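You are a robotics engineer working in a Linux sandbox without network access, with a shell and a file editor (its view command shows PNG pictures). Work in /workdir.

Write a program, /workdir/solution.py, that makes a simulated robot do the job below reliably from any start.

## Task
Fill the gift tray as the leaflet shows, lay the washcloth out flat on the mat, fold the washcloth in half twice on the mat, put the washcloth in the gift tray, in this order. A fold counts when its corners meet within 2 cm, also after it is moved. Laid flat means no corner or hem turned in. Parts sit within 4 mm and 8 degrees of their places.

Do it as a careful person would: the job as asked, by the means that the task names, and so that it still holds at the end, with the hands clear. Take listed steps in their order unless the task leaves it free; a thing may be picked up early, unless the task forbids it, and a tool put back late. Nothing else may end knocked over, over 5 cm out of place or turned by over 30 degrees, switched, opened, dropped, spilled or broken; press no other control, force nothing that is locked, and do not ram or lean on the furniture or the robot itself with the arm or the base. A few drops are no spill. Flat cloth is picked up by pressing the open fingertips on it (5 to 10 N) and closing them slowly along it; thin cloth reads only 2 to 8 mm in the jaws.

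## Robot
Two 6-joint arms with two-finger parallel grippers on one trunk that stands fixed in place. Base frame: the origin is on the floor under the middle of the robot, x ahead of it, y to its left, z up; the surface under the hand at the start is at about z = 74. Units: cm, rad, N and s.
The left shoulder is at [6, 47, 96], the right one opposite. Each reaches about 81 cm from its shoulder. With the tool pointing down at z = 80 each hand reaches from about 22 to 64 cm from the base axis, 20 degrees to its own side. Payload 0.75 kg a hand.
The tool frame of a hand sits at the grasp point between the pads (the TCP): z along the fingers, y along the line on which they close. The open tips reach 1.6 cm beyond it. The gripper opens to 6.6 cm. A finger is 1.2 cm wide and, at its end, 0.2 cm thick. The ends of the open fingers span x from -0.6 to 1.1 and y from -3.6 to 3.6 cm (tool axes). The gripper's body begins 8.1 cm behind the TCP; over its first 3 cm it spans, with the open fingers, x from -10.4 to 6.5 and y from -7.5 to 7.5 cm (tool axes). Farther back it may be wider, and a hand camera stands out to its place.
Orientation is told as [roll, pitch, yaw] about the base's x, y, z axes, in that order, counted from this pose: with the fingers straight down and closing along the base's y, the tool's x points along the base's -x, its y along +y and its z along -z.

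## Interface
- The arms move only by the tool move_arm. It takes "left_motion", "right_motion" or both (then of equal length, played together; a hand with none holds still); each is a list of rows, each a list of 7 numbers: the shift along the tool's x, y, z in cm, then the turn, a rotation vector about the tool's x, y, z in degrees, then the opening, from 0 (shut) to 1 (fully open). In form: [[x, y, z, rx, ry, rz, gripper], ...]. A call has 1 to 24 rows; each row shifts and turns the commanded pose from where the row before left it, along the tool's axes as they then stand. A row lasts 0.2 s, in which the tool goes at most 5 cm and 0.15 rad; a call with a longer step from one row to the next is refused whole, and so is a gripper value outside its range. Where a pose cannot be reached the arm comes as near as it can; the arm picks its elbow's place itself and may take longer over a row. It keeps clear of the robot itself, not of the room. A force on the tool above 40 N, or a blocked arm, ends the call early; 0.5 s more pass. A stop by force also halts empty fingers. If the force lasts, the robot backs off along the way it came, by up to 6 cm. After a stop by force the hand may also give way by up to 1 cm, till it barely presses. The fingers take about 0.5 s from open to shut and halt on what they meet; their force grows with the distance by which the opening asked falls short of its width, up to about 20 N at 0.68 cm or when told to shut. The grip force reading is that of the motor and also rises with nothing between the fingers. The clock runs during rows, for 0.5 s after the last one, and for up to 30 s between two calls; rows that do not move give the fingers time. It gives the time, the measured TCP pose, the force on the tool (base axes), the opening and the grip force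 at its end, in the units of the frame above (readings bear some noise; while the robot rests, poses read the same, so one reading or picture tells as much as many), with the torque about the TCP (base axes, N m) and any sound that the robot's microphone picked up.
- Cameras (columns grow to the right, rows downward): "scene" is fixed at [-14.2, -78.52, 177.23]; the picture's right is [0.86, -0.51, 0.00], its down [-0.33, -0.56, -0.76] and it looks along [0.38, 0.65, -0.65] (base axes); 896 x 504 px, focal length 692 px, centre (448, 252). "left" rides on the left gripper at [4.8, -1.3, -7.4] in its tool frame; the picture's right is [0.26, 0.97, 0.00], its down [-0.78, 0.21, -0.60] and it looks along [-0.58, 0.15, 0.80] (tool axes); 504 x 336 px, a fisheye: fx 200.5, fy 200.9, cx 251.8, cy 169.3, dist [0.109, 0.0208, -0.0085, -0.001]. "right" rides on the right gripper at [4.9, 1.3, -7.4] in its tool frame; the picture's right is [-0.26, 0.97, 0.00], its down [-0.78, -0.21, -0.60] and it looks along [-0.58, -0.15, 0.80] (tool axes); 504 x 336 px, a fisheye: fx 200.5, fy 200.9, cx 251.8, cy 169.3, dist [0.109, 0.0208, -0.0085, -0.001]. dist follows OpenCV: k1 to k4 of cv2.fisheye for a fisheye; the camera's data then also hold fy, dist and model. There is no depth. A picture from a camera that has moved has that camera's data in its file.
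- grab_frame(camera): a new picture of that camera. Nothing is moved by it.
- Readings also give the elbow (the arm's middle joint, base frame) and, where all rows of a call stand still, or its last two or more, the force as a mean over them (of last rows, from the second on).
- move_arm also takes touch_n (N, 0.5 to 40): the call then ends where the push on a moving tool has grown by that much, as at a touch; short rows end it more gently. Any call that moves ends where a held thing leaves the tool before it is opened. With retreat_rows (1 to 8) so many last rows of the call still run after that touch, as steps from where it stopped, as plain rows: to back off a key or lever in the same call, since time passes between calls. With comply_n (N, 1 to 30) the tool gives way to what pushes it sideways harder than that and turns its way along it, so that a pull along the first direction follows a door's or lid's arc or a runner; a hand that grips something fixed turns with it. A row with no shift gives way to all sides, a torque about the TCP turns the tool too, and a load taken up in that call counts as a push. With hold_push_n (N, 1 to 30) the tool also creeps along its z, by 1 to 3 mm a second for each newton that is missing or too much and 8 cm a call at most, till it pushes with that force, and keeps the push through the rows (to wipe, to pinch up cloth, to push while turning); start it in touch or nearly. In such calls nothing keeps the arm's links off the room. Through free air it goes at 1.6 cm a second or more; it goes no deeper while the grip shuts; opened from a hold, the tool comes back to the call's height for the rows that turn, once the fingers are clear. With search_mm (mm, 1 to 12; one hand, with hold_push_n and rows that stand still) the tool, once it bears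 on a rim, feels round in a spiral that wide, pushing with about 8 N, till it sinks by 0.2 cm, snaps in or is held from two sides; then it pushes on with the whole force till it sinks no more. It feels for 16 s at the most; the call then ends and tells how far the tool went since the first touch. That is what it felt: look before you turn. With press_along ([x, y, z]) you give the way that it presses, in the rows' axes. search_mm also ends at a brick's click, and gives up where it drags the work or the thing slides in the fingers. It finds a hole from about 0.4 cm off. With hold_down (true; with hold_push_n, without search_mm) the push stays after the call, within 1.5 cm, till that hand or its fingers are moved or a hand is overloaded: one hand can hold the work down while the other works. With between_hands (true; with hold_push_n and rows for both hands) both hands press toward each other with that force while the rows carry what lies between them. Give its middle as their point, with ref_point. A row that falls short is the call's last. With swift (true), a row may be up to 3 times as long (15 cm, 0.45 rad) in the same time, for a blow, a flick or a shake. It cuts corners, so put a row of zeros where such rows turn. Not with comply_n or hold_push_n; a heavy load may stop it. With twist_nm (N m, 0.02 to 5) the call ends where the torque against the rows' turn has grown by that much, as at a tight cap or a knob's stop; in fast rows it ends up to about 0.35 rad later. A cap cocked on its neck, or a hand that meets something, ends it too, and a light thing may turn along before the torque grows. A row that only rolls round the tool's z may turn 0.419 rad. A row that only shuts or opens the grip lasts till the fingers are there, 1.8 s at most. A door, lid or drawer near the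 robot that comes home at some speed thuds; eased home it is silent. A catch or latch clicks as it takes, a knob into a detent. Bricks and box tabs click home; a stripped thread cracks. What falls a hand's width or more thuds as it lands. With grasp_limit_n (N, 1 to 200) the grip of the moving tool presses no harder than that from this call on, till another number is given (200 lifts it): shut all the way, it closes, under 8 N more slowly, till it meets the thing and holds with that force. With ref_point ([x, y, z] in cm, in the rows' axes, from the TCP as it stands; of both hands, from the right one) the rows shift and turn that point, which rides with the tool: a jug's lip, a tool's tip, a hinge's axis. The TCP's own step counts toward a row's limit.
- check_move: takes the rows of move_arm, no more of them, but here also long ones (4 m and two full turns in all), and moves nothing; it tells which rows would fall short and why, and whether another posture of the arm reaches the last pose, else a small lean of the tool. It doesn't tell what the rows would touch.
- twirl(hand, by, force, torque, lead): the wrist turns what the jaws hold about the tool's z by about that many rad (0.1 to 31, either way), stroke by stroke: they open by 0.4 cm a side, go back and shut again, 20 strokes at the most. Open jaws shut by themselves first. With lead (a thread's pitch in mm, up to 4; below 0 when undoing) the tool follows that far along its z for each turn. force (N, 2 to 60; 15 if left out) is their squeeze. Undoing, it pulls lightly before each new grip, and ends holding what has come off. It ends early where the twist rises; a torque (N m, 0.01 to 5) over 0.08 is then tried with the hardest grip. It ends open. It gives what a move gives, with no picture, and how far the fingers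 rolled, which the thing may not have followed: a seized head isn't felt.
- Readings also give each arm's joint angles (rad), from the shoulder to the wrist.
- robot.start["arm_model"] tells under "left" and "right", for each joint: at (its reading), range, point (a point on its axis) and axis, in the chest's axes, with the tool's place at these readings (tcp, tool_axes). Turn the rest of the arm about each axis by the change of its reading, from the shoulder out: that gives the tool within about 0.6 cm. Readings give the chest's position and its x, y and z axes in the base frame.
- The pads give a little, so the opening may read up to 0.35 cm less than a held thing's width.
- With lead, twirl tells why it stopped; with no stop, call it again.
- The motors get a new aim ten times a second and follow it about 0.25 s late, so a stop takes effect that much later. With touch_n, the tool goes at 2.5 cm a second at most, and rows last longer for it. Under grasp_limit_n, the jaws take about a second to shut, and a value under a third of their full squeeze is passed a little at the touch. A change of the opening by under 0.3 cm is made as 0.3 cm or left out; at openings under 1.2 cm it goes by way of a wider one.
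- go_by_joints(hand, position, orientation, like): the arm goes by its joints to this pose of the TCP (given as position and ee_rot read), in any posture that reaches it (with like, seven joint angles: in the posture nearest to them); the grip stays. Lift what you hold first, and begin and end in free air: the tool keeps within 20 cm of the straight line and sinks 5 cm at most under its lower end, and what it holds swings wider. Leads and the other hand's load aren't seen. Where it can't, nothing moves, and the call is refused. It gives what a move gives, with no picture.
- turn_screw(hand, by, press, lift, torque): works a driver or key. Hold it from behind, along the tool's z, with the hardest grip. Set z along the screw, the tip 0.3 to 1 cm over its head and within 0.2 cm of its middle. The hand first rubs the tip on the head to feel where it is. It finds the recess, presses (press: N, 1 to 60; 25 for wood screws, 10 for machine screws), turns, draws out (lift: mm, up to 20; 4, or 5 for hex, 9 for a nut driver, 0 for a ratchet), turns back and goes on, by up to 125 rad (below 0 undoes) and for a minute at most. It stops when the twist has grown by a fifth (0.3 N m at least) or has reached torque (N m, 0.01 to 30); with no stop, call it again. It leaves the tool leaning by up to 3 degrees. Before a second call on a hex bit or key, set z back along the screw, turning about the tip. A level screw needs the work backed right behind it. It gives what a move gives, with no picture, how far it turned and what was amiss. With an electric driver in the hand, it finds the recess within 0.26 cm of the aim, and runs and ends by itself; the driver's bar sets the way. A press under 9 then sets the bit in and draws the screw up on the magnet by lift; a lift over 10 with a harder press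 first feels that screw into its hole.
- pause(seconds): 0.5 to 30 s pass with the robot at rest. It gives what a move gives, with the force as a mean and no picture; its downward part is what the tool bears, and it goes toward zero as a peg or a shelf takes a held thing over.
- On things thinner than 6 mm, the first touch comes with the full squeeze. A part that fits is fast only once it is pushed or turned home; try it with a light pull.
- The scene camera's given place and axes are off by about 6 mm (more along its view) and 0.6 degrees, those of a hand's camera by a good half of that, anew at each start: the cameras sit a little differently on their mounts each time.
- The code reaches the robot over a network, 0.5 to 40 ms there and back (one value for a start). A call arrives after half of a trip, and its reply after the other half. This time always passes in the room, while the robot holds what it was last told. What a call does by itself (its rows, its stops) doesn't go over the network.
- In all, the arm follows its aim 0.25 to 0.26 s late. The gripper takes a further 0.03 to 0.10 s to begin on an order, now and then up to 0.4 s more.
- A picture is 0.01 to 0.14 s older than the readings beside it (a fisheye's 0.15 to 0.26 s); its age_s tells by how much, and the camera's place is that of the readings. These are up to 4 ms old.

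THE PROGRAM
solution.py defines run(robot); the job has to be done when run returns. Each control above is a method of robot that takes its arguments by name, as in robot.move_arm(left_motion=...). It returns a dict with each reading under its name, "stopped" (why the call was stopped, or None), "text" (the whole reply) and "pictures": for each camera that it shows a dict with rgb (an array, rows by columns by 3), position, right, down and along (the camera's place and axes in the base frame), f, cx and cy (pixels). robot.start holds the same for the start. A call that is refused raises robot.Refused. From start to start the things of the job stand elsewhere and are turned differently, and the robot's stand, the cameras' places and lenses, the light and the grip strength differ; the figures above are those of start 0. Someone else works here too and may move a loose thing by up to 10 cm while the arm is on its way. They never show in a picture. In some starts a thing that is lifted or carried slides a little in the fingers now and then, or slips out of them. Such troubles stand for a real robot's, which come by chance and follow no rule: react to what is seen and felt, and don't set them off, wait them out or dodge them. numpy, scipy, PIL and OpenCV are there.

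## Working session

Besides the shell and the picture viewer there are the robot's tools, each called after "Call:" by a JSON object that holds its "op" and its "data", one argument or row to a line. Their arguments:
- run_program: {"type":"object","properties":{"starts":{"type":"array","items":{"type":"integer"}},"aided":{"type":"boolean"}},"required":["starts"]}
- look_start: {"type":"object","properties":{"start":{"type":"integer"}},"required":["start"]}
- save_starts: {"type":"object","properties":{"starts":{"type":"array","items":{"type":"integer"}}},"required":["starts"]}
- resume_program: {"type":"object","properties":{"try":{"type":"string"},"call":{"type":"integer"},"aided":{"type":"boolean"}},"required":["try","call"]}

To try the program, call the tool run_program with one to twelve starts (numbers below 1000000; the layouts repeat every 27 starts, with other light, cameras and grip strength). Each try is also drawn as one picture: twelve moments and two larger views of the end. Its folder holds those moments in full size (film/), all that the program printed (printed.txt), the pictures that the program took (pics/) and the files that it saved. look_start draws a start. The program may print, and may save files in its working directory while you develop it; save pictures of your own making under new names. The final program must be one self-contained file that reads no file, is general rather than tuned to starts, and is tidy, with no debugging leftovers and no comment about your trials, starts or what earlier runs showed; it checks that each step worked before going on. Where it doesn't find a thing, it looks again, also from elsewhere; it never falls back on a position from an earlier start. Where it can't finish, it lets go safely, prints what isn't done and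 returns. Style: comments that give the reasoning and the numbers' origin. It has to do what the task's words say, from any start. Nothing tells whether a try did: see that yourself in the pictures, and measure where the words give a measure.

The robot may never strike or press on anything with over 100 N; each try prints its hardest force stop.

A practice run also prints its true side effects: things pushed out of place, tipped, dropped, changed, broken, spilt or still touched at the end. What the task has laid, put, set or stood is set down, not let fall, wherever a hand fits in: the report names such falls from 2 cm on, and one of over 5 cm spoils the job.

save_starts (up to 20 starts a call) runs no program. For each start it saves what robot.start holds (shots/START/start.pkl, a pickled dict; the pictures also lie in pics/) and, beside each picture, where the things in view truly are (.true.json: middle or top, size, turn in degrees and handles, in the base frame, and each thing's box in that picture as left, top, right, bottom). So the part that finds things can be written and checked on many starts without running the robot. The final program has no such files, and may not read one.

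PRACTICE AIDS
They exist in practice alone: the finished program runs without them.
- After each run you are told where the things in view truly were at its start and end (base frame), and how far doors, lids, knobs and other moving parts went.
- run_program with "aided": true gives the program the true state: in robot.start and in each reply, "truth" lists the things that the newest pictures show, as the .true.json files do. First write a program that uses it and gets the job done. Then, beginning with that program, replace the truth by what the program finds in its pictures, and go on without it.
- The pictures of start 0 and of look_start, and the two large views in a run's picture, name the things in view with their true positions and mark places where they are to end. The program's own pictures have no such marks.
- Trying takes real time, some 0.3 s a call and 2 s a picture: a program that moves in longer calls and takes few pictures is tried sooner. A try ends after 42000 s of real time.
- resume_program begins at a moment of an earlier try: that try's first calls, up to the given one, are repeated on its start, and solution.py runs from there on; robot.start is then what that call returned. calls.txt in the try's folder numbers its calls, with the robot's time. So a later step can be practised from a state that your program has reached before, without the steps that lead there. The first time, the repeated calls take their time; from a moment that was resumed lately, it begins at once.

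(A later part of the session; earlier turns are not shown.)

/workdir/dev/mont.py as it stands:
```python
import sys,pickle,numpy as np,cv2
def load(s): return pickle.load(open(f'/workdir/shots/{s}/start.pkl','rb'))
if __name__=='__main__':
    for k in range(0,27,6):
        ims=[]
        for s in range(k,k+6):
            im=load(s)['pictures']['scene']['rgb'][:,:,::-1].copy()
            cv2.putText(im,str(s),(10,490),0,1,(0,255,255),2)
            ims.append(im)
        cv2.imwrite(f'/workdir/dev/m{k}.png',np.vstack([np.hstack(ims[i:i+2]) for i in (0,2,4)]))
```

View /workdir/dev/m0.png

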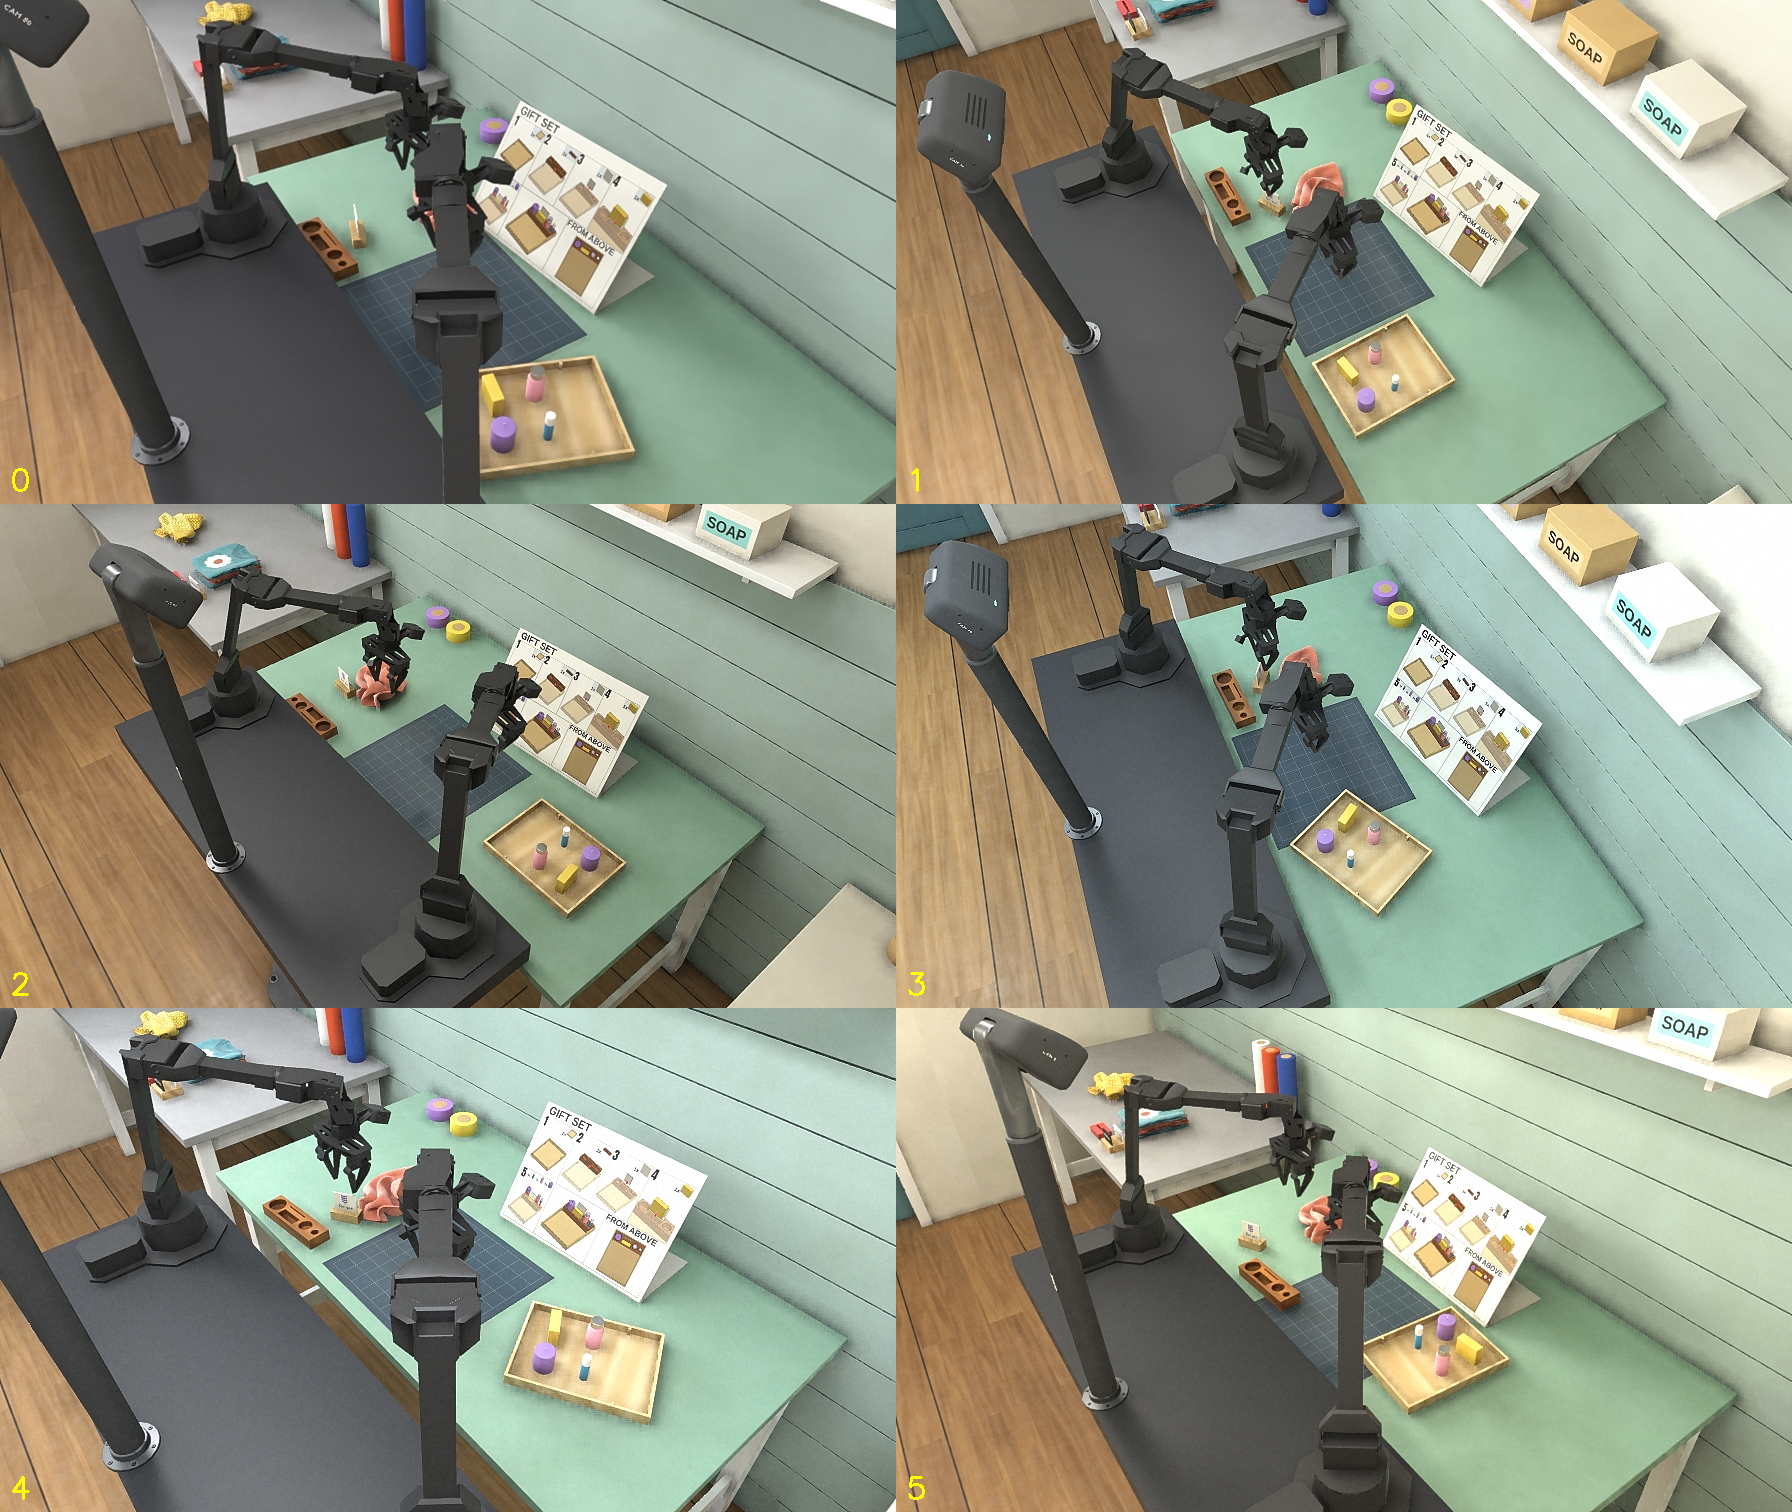

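View /workdir/dev/m6.png

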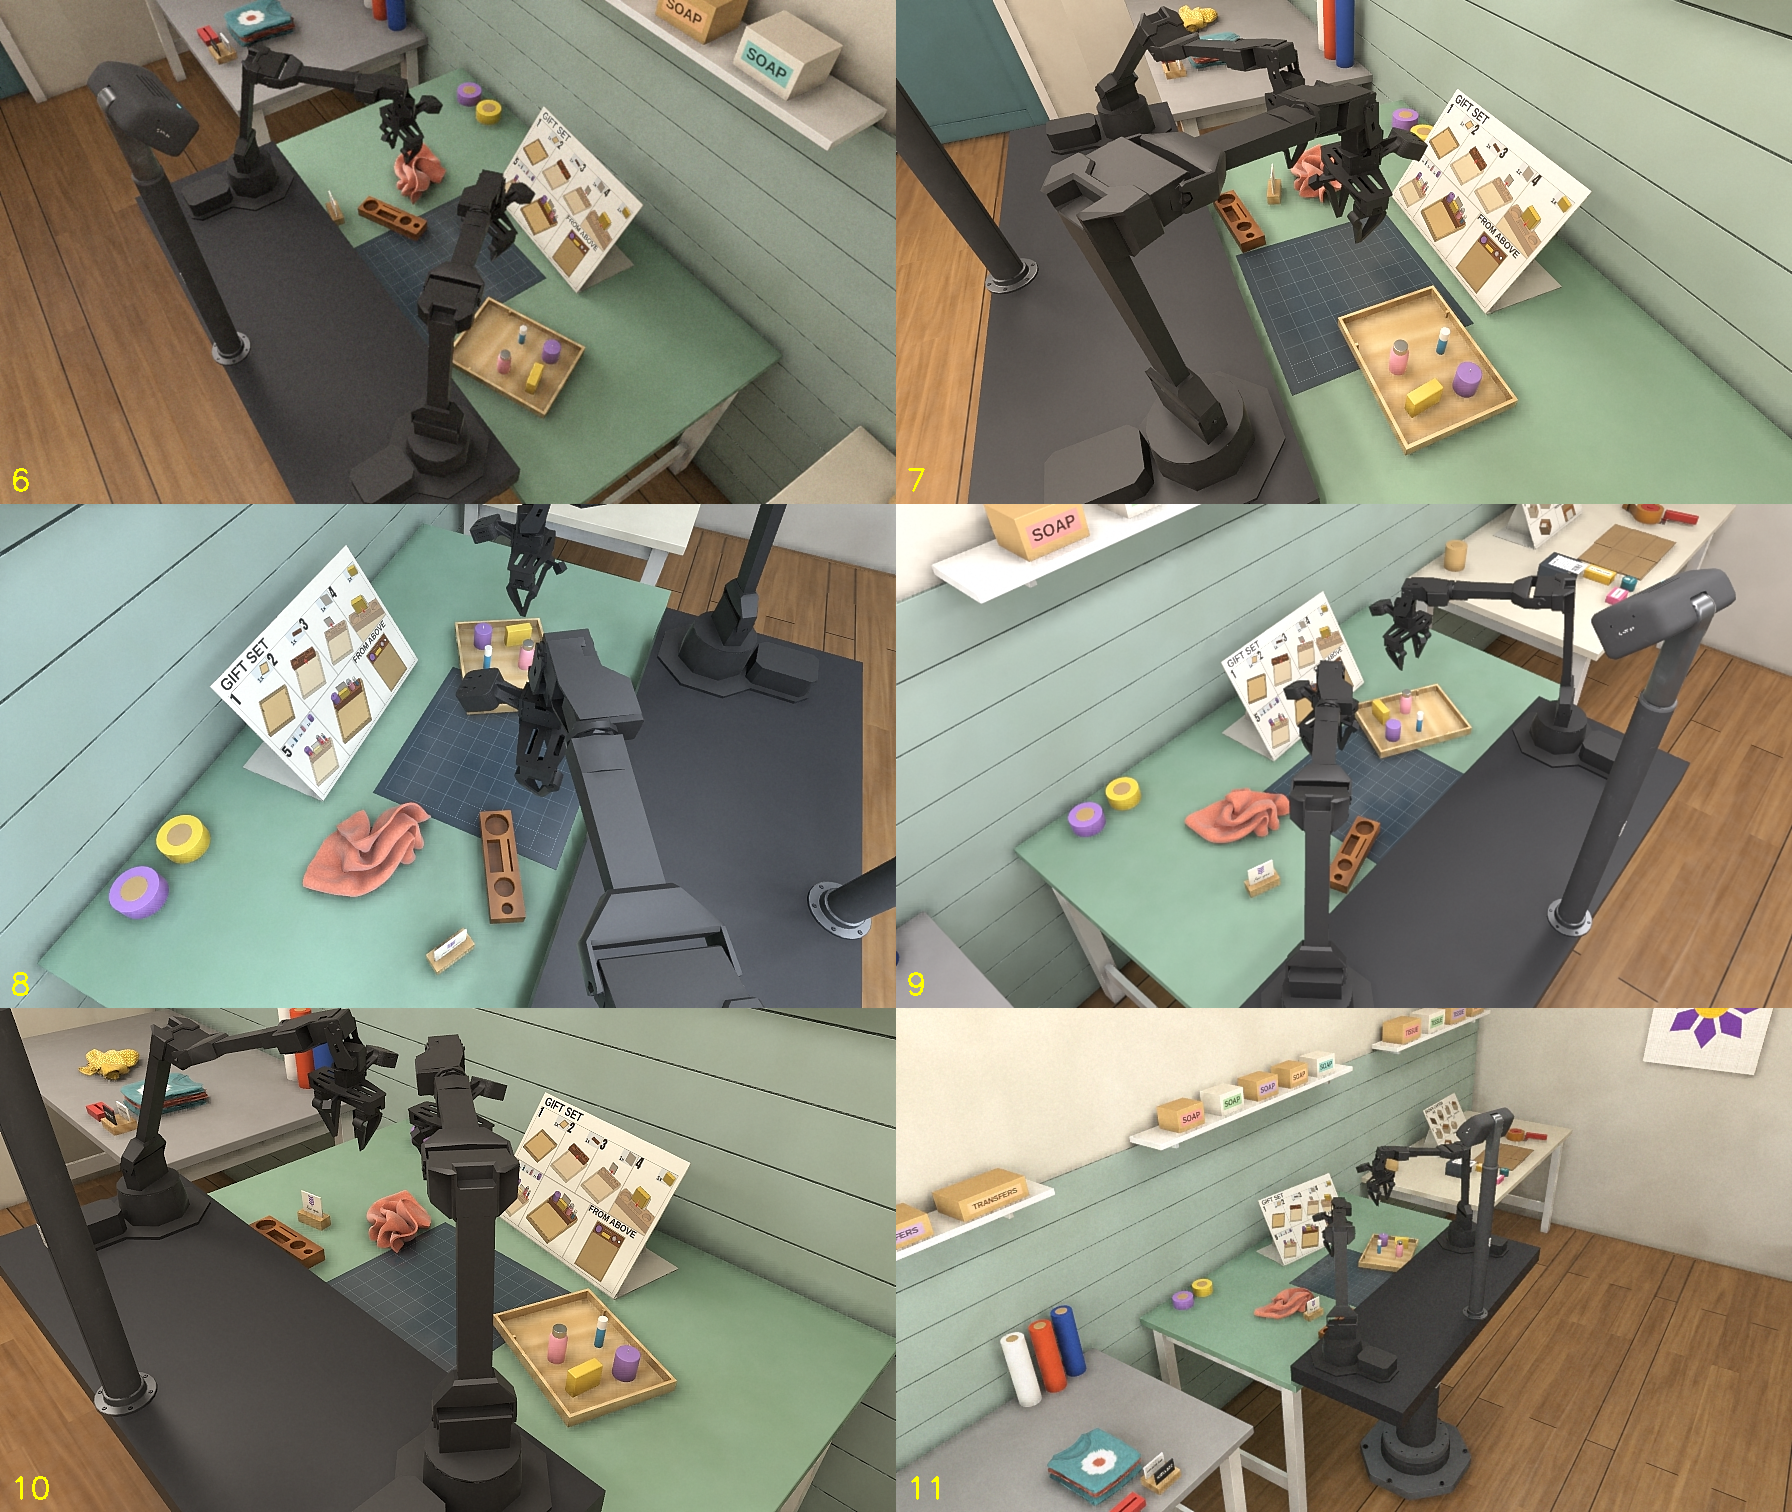

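View /workdir/dev/m12.png

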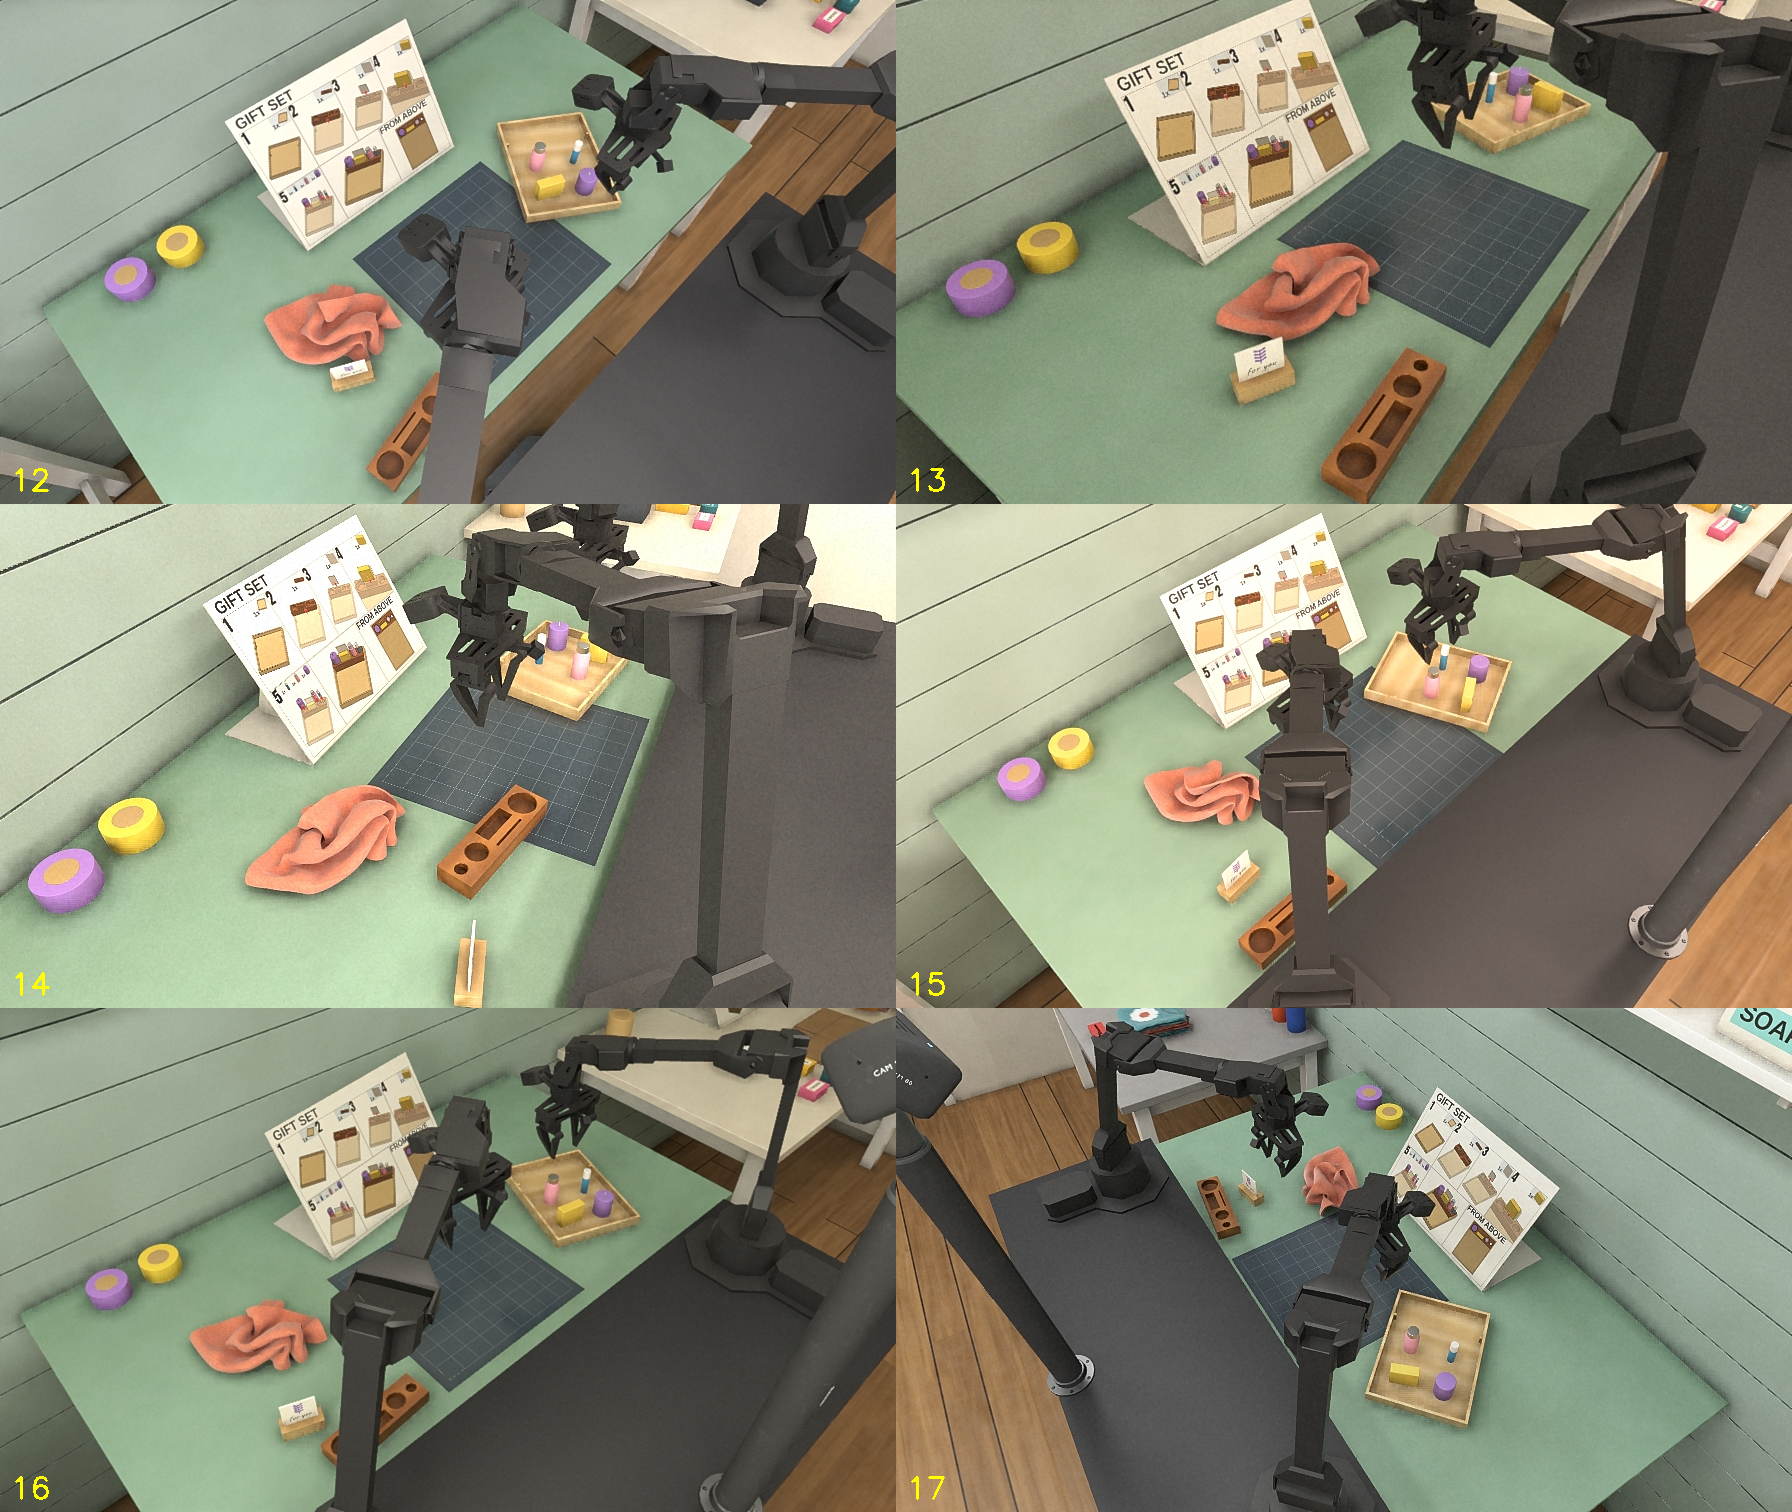

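```bash
cd /workdir; python3 - <<'E'
import json,pickle,numpy as np
for s in range(40):
    d={}
    for c in ('left','right','scene'):
        for a in json.load(open(f'/workdir/shots/{s}/pics/000_{c}.true.json'))['things']:
            n=a['name']+('_goal' if 'top' in a and a['name']=='gift tray' else '')
            d[n]=a
    st=pickle.load(open(f'shots/{s}/start.pkl','rb'))
    f=lambda n:(f"{d[n].get('centre',d[n].get('top'))[0]:.0f},{d[n].get('centre',d[n].get('top'))[1]:.0f},{d[n].get('yaw',0):.0f}" if n in d else '-').ljust(13)
    print(str(s).ljust(3),'tray',f('gift tray'),'ins',f('wooden insert'),'card',f('gift card'),'cloth',f('washcloth'),'mat',f('mat'),'leaf',f('leaflet'),np.round(st['pictures']['scene']['position']),round(st['pictures']['scene']['f']), d['wooden insert']['foot_top_z'], sorted(set(d)-{'gift tray','wooden insert','gift card','washcloth','mat','leaflet','gift tray_goal','card rest','lavender candle','bath salts bottle','lip balm','honey soap'}))
E
```

```text
0   tray 38,-21,-111   ins 23,40,-87     card 32,41,-108    cloth 54,40,0       mat 39,9,-90      leaf 70,16,-83     [-14. -79. 177.] 692 [74.0, 77.0] []
1   tray 40,-38,-88    ins 28,31,-89     card 38,22,-63     cloth 50,19,0       mat 44,-6,-90     leaf -             [ -1. -98. 229.] 692 [74.0, 77.0] []
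2   tray 43,-43,2      ins 23,37,91      card 39,42,-93     cloth 47,37,0       mat 39,-1,-90     leaf 73,-16,-84    [ -41. -105.  212.] 692 [74.0, 77.0] []
3   tray 39,-29,-154   ins 25,30,-87     card 35,34,-125    cloth 44,30,0       mat 39,-1,-90     leaf -             [   4. -101.  225.] 692 [74.0, 77.0] []
4   tray 56,-31,-150   ins 33,44,-84     card 44,38,-57     cloth 56,38,0       mat -             leaf -             [-17. -77. 177.] 651 [74.0, 77.0] []
5   tray 45,-24,85     ins 28,21,-87     card 34,40,-63     cloth 56,36,0       mat 39,-1,-90     leaf 73,-3,-92     [ -36. -106.  187.] 692 [74.0, 77.3] []
6   tray 36,-34,23     ins 34,20,-64     card 22,31,-100    cloth 49,31,0       mat 39,-1,-90     leaf 73,-8,-94     [-24. -97. 224.] 692 [74.0, 77.3] []
7   tray 44,-44,-1     ins 24,8,-84      card 36,16,-111    cloth 48,18,0       mat 39,-21,-90    leaf 72,-18,-92    [ 12. -81. 149.] 472 [74.0, 77.0] []
8   tray 47,-35,30     ins 30,12,118     card 32,29,-120    cloth 52,18,0       mat 39,-11,-90    leaf 76,-7,-89     [ 24.  48. 161.] 507 [74.0, 77.3] []
9   tray 44,-38,150    ins 27,10,105     card 38,29,-110    cloth 55,18,0       mat 39,-11,-90    leaf 74,-22,-87    [-35.  89. 206.] 692 [74.0, 77.3] []
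10  tray 45,-37,-21    ins 26,30,-87     card 36,34,-78     cloth 49,19,0       mat 39,-6,-90     leaf -             [-36. -86. 160.] 692 [74.0, 77.0] []
11  tray 35,-35,18     ins 23,23,-92     card 36,22,-104    cloth 47,22,0       mat 39,-11,-90    leaf -             [-95. 200. 226.] 692 [74.0, 77.0] []
12  tray 55,-41,-123   ins 34,22,-79     card 48,24,-118    cloth 58,20,0       mat 49,-11,-90    leaf -             [ 16.  31. 168.] 527 [74.0, 77.0] []
13  tray 52,-38,-20    ins 30,41,-86     card 46,46,-118    cloth 51,30,0       mat 44,4,-90      leaf 77,13,-92     [  9.  80. 140.] 628 [74.0, 77.0] []
14  tray 41,-29,-9     ins 35,21,78      card 30,41,-71     cloth 55,30,0       mat 39,-1,-90     leaf -             [ 16.  75. 141.] 594 [74.0, 77.3] []
15  tray 44,-26,-67    ins 25,35,-90     card 36,37,-85     cloth 55,30,0       mat 39,-1,-90     leaf -             [-19.  68. 184.] 692 [74.0, 77.0] []
16  tray 47,-45,-110   ins 29,27,-85     card 37,36,-110    cloth 57,32,0       mat 44,-6,-90     leaf -             [-27.  62. 179.] 692 [74.0, 77.0] []
17  tray 45,-30,-50    ins 25,35,-98     card 34,35,-81     cloth 54,28,0       mat 39,-1,-90     leaf 76,-1,-90     [ -5. -75. 189.] 597 [74.0, 77.0] []
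18  tray 37,-45,134    ins 25,34,-81     card 38,42,-62     cloth 56,30,0       mat 39,-1,-90     leaf -             [-10.  52. 161.] 550 [74.0, 77.0] []
19  tray 37,-46,-169   ins 25,13,-88     card 39,16,-101    cloth 45,11,0       mat 39,-21,-90    leaf 69,-35,-94    [ -7. -89. 139.] 544 [74.0, 77.0] []
20  tray 46,-45,112    ins 23,30,-97     card 33,27,-100    cloth 45,32,0       mat 39,-1,-90     leaf 77,-13,-82    [ -44. -180.  210.] 692 [74.0, 77.0] []
21  tray 45,-52,7      ins 32,14,88      card 34,34,-61     cloth 56,23,0       mat 44,-6,-90     leaf -             [ 25. -88. 158.] 411 [74.0, 77.3] []
22  tray 45,-45,171    ins 24,19,-98     card 38,30,-99     cloth 52,24,0       mat 39,-11,-90    leaf 76,-18,-81    [  12. -116.  168.] 638 [74.0, 77.0] []
23  tray 44,-23,121    ins 38,40,89      card 28,50,-55     cloth 49,41,0       mat 39,9,-90      leaf -             [-39. 107. 205.] 692 [74.0, 77.0] []
24  tray 54,-34,28     ins 33,40,-85     card 40,39,-83     cloth 57,47,0       mat 49,9,-90      leaf -             [  5. 127. 208.] 692 [74.0, 77.0] []
25  tray 39,-33,-132   ins 25,19,-83     card 38,29,-79     cloth 55,20,0       mat 39,-11,-90    leaf -             [ 10.  40. 166.] 570 [74.0, 77.0] []
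26  tray 44,-46,120    ins 27,27,-89     card 45,35,-105    cloth 52,27,0       mat 44,-6,-90     leaf -             [-21.  75. 174.] 692 [74.0, 77.0] []
27  tray 38,-21,-111   ins 23,40,-87     card 32,41,-108    cloth 54,40,0       mat 39,9,-90      leaf 70,16,-83     [-53.  76. 222.] 692 [74.0, 77.0] []
28  tray 40,-38,-88    ins 28,31,-89     card 38,22,-63     cloth 50,19,0       mat 44,-6,-90     leaf -             [-53.  94. 196.] 692 [74.0, 77.0] []
29  tray 43,-43,2      ins 23,37,91      card 39,42,-93     cloth 47,37,0       mat 39,-1,-90     leaf 73,-16,-84    [ -5. -99. 180.] 612 [74.0, 77.0] []
30  tray 39,-29,-154   ins 25,30,-87     card 35,34,-125    cloth 44,30,0       mat 39,-1,-90     leaf -             [ 39. -74. 153.] 461 [74.0, 77.0] []
31  tray 56,-31,-150   ins 33,44,-84     card 44,38,-57     cloth 56,38,0       mat -             leaf -             [-10.  69. 198.] 692 [74.0, 77.0] []
32  tray 45,-24,85     ins 28,21,-87     card 34,40,-63     cloth 56,36,0       mat 39,-1,-90     leaf -             [  4. -70. 170.] 469 [74.0, 77.3] []
33  tray 36,-34,23     ins 34,20,-64     card 22,31,-100    cloth 49,31,0       mat 39,-1,-90     leaf -             [-11. -88. 182.] 592 [74.0, 77.3] []
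34  tray 44,-44,-1     ins 24,8,-84      card 36,16,-111    cloth 48,18,0       mat 39,-21,-90    leaf -             [ 13. -66. 163.] 454 [74.0, 77.0] []
35  tray 47,-35,30     ins 30,12,118     card 32,29,-120    cloth 52,18,0       mat 39,-11,-90    leaf -             [ -0. -95. 176.] 636 [74.0, 77.3] []
36  tray 44,-38,150    ins 27,10,105     card 38,29,-110    cloth 55,18,0       mat 39,-11,-90    leaf 74,-22,-87    [ -63. -146.  230.] 692 [74.0, 77.3] []
37  tray 45,-37,-21    ins 26,30,-87     card 36,34,-78     cloth 49,19,0       mat 39,-6,-90     leaf 76,-12,-100   [ -6.  63. 193.] 692 [74.0, 77.0] []
38  tray 35,-35,18     ins 23,23,-92     card 36,22,-104    cloth 47,22,0       mat 39,-11,-90    leaf 73,-25,-102   [ 15.  74. 137.] 612 [74.0, 77.0] []
39  tray 55,-41,-123   ins 34,22,-79     card 48,24,-118    cloth 58,20,0       mat 49,-11,-90    leaf -             [ 27.  46. 163.] 471 [74.0, 77.0] []
```

```bash
cd /workdir; python3 - <<'E'
import sys; sys.path.insert(0,'dev')
from mont import *
im=load(13)['pictures']['scene']['rgb'][0:280,190:490,::-1]
a=cv2.resize(im,None,fx=3.5,fy=3.5,interpolation=cv2.INTER_CUBIC)
im=load(13)['pictures']['scene']['rgb'][310:504,320:580,::-1]
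b=cv2.resize(im,None,fx=3,fy=3,interpolation=cv2.INTER_CUBIC)
c=np.zeros((a.shape[0],b.shape[1],3),np.uint8); c[:b.shape[0]]=b
im=load(12)['pictures']['scene']['rgb'][100:230,480:650,::-1]
d=cv2.resize(im,None,fx=3,fy=3,interpolation=cv2.INTER_CUBIC)
c[b.shape[0]:b.shape[0]+d.shape[0],:d.shape[1]]=d
cv2.imwrite('dev/v.png',np.hstack([a,c]))
E
```

```text
(no output)
```

View /workdir/dev/v.png

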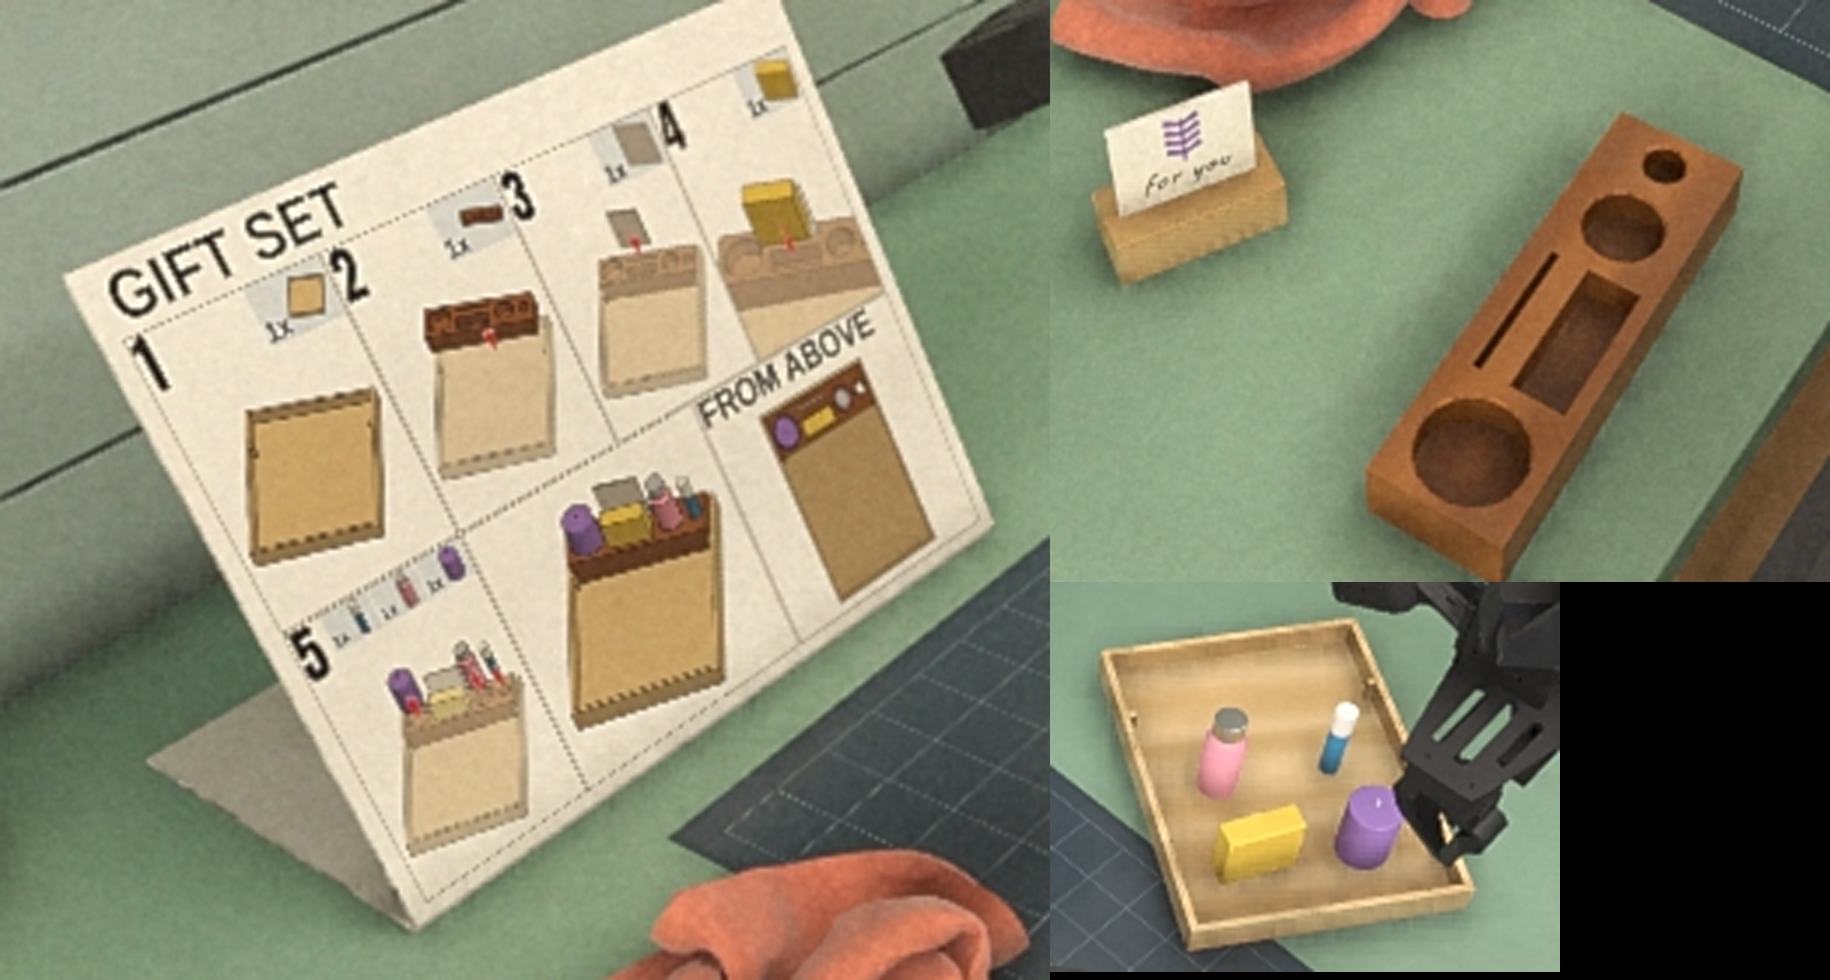

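```bash
cd /workdir
cat > solution.py <<'E'
import numpy as np, pickle, time
from scipy.spatial.transform import Rotation as Rot
R0=np.diag([-1.,1,-1])
def rpy(r): return Rot.from_euler('xyz',r).as_matrix()@R0
LOG=[]
def run(robot):
    st=robot.start
    print([m for m in dir(robot) if not m.startswith('_')])
    cmd={h:(np.array(st[h+'_position']),rpy(st[h+'_ee_rot'])) for h in ('left','right')}
    def log(tag,r):
        LOG.append((tag,r)); return r
    def go(h,p,R,g=1.0,show=True):
        p=np.array(p,float); p0,Ra=cmd[h]
        rv=Rot.from_matrix(Ra.T@R).as_rotvec()
        n=int(max(1,np.ceil(np.linalg.norm(p-p0)/3),np.ceil(np.linalg.norm(rv)/0.14)))
        rows=[];Rc=Ra
        for i in range(n):
            rows.append([*(Rc.T@(p-p0)/n),*np.degrees(rv/n),g]); Rc=Rc@Rot.from_rotvec(rv/n).as_matrix()
        rows=[[float(v) for v in r] for r in rows]
        for k in range(0,n,24):
            t=time.time()
            r=robot.move_arm(**{h+'_motion':rows[k:k+24]})
        cmd[h]=(p,R); log(('go',h,p,R),r)
        e=np.array(r[h+'_position'])-p; er=np.degrees(Rot.from_matrix(rpy(r[h+'_ee_rot'])@R.T).as_rotvec())
        print(h,p.round(2),'err',e.round(2),er.round(1),'F',r[h+'_contact_force'],r['stopped'],'t',r['time'],'real',round(time.time()-t,2),list(r.get('pictures',{})))
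        return r
    def pic(c,tag):
        t=time.time(); r=robot.grab_frame(camera=c); print('pic',c,tag,round(time.time()-t,2)); return log(('pic',c,tag),r)
    def Y(a,pitch=0): return rpy([0,np.radians(pitch),np.radians(a)])
    T={a['name']:a for a in st['truth'] if 'centre' in a} if isinstance(st['truth'],list) else st['truth']
    print(T)
    r=go('right',[35,-35,100],Y(0)); print(r['text']); print(r.keys())
    r=go('left',[30,35,100],Y(0))
    r=pic('scene','clear'); print(r['text']); print(r.keys())
    r=robot.pause(seconds=1.0); print(r['text'])
    for i in range(3): go('right',[35,-35,100],Y(0))
    for i in range(1,9): go('right',[35+0.2*i,-35,100],Y(0))
    for i in range(1,9): go('right',[36.6,-35+0.2*i,100],Y(0))
    for i in range(1,9): go('right',[36.6,-33.4,100+0.2*i],Y(0))
    for i in range(1,9): go('right',[36.6,-33.4,101.6-0.2*i],Y(0))
    tc=np.array(T['gift tray']['centre']); ty=T['gift tray']['yaw']
    for a in (-90,0,90,170):
        for z in (100,88):
            go('right',[tc[0],tc[1],z],Y(a,15)); pic('right',f'tray{a}_{z}')
    go('right',[35,-35,100],Y(0))
    ic=np.array(T['wooden insert']['centre']); iy=T['wooden insert']['yaw']
    for z in (100,90,84,80):
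        go('left',[ic[0],ic[1],z],Y(iy)); pic('left',f'ins{z}')
    go('left',[ic[0],ic[1],95],Y(iy))
    for g in (0.75,0.5,0.25,0.0,1.0):
        go('left',[ic[0],ic[1],95],Y(iy),g); robot.pause(seconds=0.5); pic('left',f'g{g}')
    cc=np.array(T['gift card']['centre']); cy=T['gift card']['yaw']
    for z in (95,86):
        go('left',[cc[0],cc[1],z],Y(cy)); pic('left',f'card{z}')
    go('left',[cc[0],cc[1],95],Y(cy))
    for x,y,a in ((35,10,0),(35,10,-60),(35,10,-120),(25,0,0),(40,20,-90),(30,20,60)):
        go('left',[x,y,92],Y(a,15)); pic('left',f'mat{x}_{y}_{a}')
    go('left',[30,35,100],Y(0))
    for x,y,a in ((35,-5,0),(35,-5,60),(35,-5,120),(25,0,0),(40,-10,90),(30,-10,-60)):
        go('right',[x,y,92],Y(a,15)); pic('right',f'mat{x}_{y}_{a}')
    pickle.dump(LOG,open('log.pkl','wb'))
E
```

```text
(no output)
```

Call:
{"op": "run_program", "data": {
  "starts": [0],
  "aided": true
}}

```text
start 0: the program ran to its end; ended at 111 s after 110 calls; force stops 0; side effects: none; picture: runs/003_start0/film.png
truly, at the start (base frame, cm): gift tray middle [37.8, -21.3, 75.3], turned -111.0 degrees; wooden insert middle [23.1, 39.9, 75.5], turned -87.0 degrees; lavender candle middle [29.2, -22.8, 77.1], turned -111.0 degrees; bath salts bottle middle [39.9, -17.3, 78.2], turned -111.0 degrees; lip balm middle [36.6, -25.7, 77.8], turned -111.0 degrees; honey soap middle [32.2, -14.8, 77.1], turned -103.0 degrees; gift card middle [31.5, 41.1, 78.3], turned -108.0 degrees; washcloth middle [54.1, 40.4, 76.0], its own corners [[51.6, 42.2, 74.3], [49.6, 26.5, 74.5], [63.5, 39.9, 74.3], [60.8, 49.1, 74.3]], 35% lying open; mat top [39.4, 9.0, 74.2], turned -90.0 degrees; gift tray top [34.7, -20.1, 74.6], turned -111.0 degrees; card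 rest middle [31.5, 41.1, 75.3], turned -108.0 degrees; leaflet middle [69.9, 15.7, 87.3], turned -83.0 degrees
truly, at the end (base frame, cm): gift tray middle [37.8, -21.3, 75.3], turned -111.0 degrees; wooden insert middle [23.1, 39.9, 75.5], turned -87.0 degrees; lavender candle middle [29.2, -22.8, 77.1], turned -111.0 degrees; bath salts bottle middle [39.9, -17.3, 78.2], turned -111.0 degrees; lip balm middle [36.6, -25.7, 77.8], turned -111.0 degrees; honey soap middle [32.2, -14.8, 77.1], turned -103.0 degrees; gift card middle [31.5, 41.1, 78.3], turned -108.0 degrees; washcloth middle [54.1, 40.4, 76.0], its own corners [[51.6, 42.2, 74.3], [49.6, 26.5, 74.5], [63.5, 39.9, 74.3], [60.8, 49.1, 74.3]], 35% lying open; mat top [39.4, 9.0, 74.2], turned -90.0 degrees; gift tray top [34.7, -20.1, 74.6], turned -111.0 degrees; card rest middle [31.5, 41.1, 75.3], turned -108.0 degrees
2] F [-1.0, 0.1, -0.7] None t 62.4 real 2.17 []
pic left g0.5 1.55
left [23.1 39.9 95. ] err [-0.2   0.03 -0.15] [-0.1  0.1 -0.2] F [-0.4, 1.7, 0.0] None t 64.3 real 2.92 []
pic left g0.25 1.12
left [23.1 39.9 95. ] err [-0.21  0.02 -0.1 ] [-0.2  0.2 -0.2] F [0.0, -0.6, -0.7] None t 66.3 real 2.1 []
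pic left g0.0 1.15
left [23.1 39.9 95. ] err [-0.23  0.   -0.07] [-0.2  0.3 -0.3] F [-1.6, 0.6, -0.5] None t 68.4 real 3.48 []
pic left g1.0 1.66
left [31.5 41.1 95. ] err [-0.5  -0.07 -0.09] [-0.3  0.2  0.3] F [-1.1, 0.4, -1.0] None t 70.5 real 3.98 []
pic left card95 1.22
left [31.5 41.1 86. ] err [ 0.24 -0.25  0.5 ] [-0.6 -0.5  0.1] F [-0.7, -0.7, 2.0] None t 71.6 real 3.69 []
pic left card86 1.14
left [31.5 41.1 95. ] err [-0.28 -0.11 -0.45] [-0.3  0.6 -0. ] F [0.6, -0.6, -1.1] None t 72.8 real 4.19 []
left [35. 10. 92.] err [0.15 0.37 0.02] [ 0.6 -0.1 -0.4] F [-2.4, 2.2, -0.7] None t 76.1 real 10.3 []
pic left mat35_10_0 1.72
left [35. 10. 92.] err [0.28 0.16 0.01] [ 0.3 -0.3  0.6] F [-1.3, 0.5, 0.7] None t 78.4 real 7.44 []
pic left mat35_10_-60 1.15
left [35. 10. 92.] err [ 0.29  0.07 -0.79] [1.  0.2 0.9] F [1.4, -4.1, 0.0] None t 80.5 real 7.89 []
pic left mat35_10_-120 1.35
left [25.  0. 92.] err [ 0.49  0.12 -1.1 ] [ 1.4 -0.2 -0.2] F [2.5, -5.1, 0.5] None t 84.2 real 14.02 []
pic left mat25_0_0 1.79
left [40. 20. 92.] err [ 0.01 -0.21 -0.63] [0.7 0.5 0.5] F [2.6, -2.8, -0.2] None t 87.1 real 10.7 []
pic left mat40_20_-90 1.3
left [30. 20. 92.] err [ 0.35  0.07 -0.24] [ 0.6 -0.  -0.1] F [2.8, -1.3, -0.4] None t 91.4 real 16.37 []
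pic left mat30_20_60 1.74
left [ 30.  35. 100.] err [ 0.01 -0.29  0.  ] [-0.1 -0.   0.3] F [1.5, -2.3, -0.3] None t 93.7 real 8.37 []
right [35. -5. 92.] err [-0.09 -0.21  0.15] [0.1 0.  0.3] F [-3.6, -3.8, -0.4] None t 96.4 real 10.47 []
pic right mat35_-5_0 1.77
right [35. -5. 92.] err [ 0.07 -0.09  0.2 ] [ 0.   0.3 -0.9] F [-2.7, -3.1, -0.7] None t 98.6 real 8.77 []
pic right mat35_-5_60 1.21
right [35. -5. 92.] err [ 0.26 -0.04 -0.79] [-0.8  0.6 -1. ] F [2.7, 5.3, -0.2] None t 100.7 real 9.18 []
pic right mat35_-5_120 1.31
right [25.  0. 92.] err [ 0.42 -0.07 -0.69] [-0.5  0.3  0.1] F [2.4, 3.7, -0.4] None t 104.2 real 14.18 []
pic right mat25_0_0 1.76
right [ 40. -10.  92.] err [-0.15  0.36 -0.74] [-0.3  0.9 -0.3] F [4.3, 5.1, 0.6] None t 107.1 real 10.9 []
pic right mat40_-10_90 1.19
right [ 30. -10.  92.] err [ 0.21  0.12 -0.25] [-0.   0.4  0.1] F [2.1, 3.5, -0.3] None t 111.4 real 18.04 []
pic right mat30_-10_-60 1.83
```

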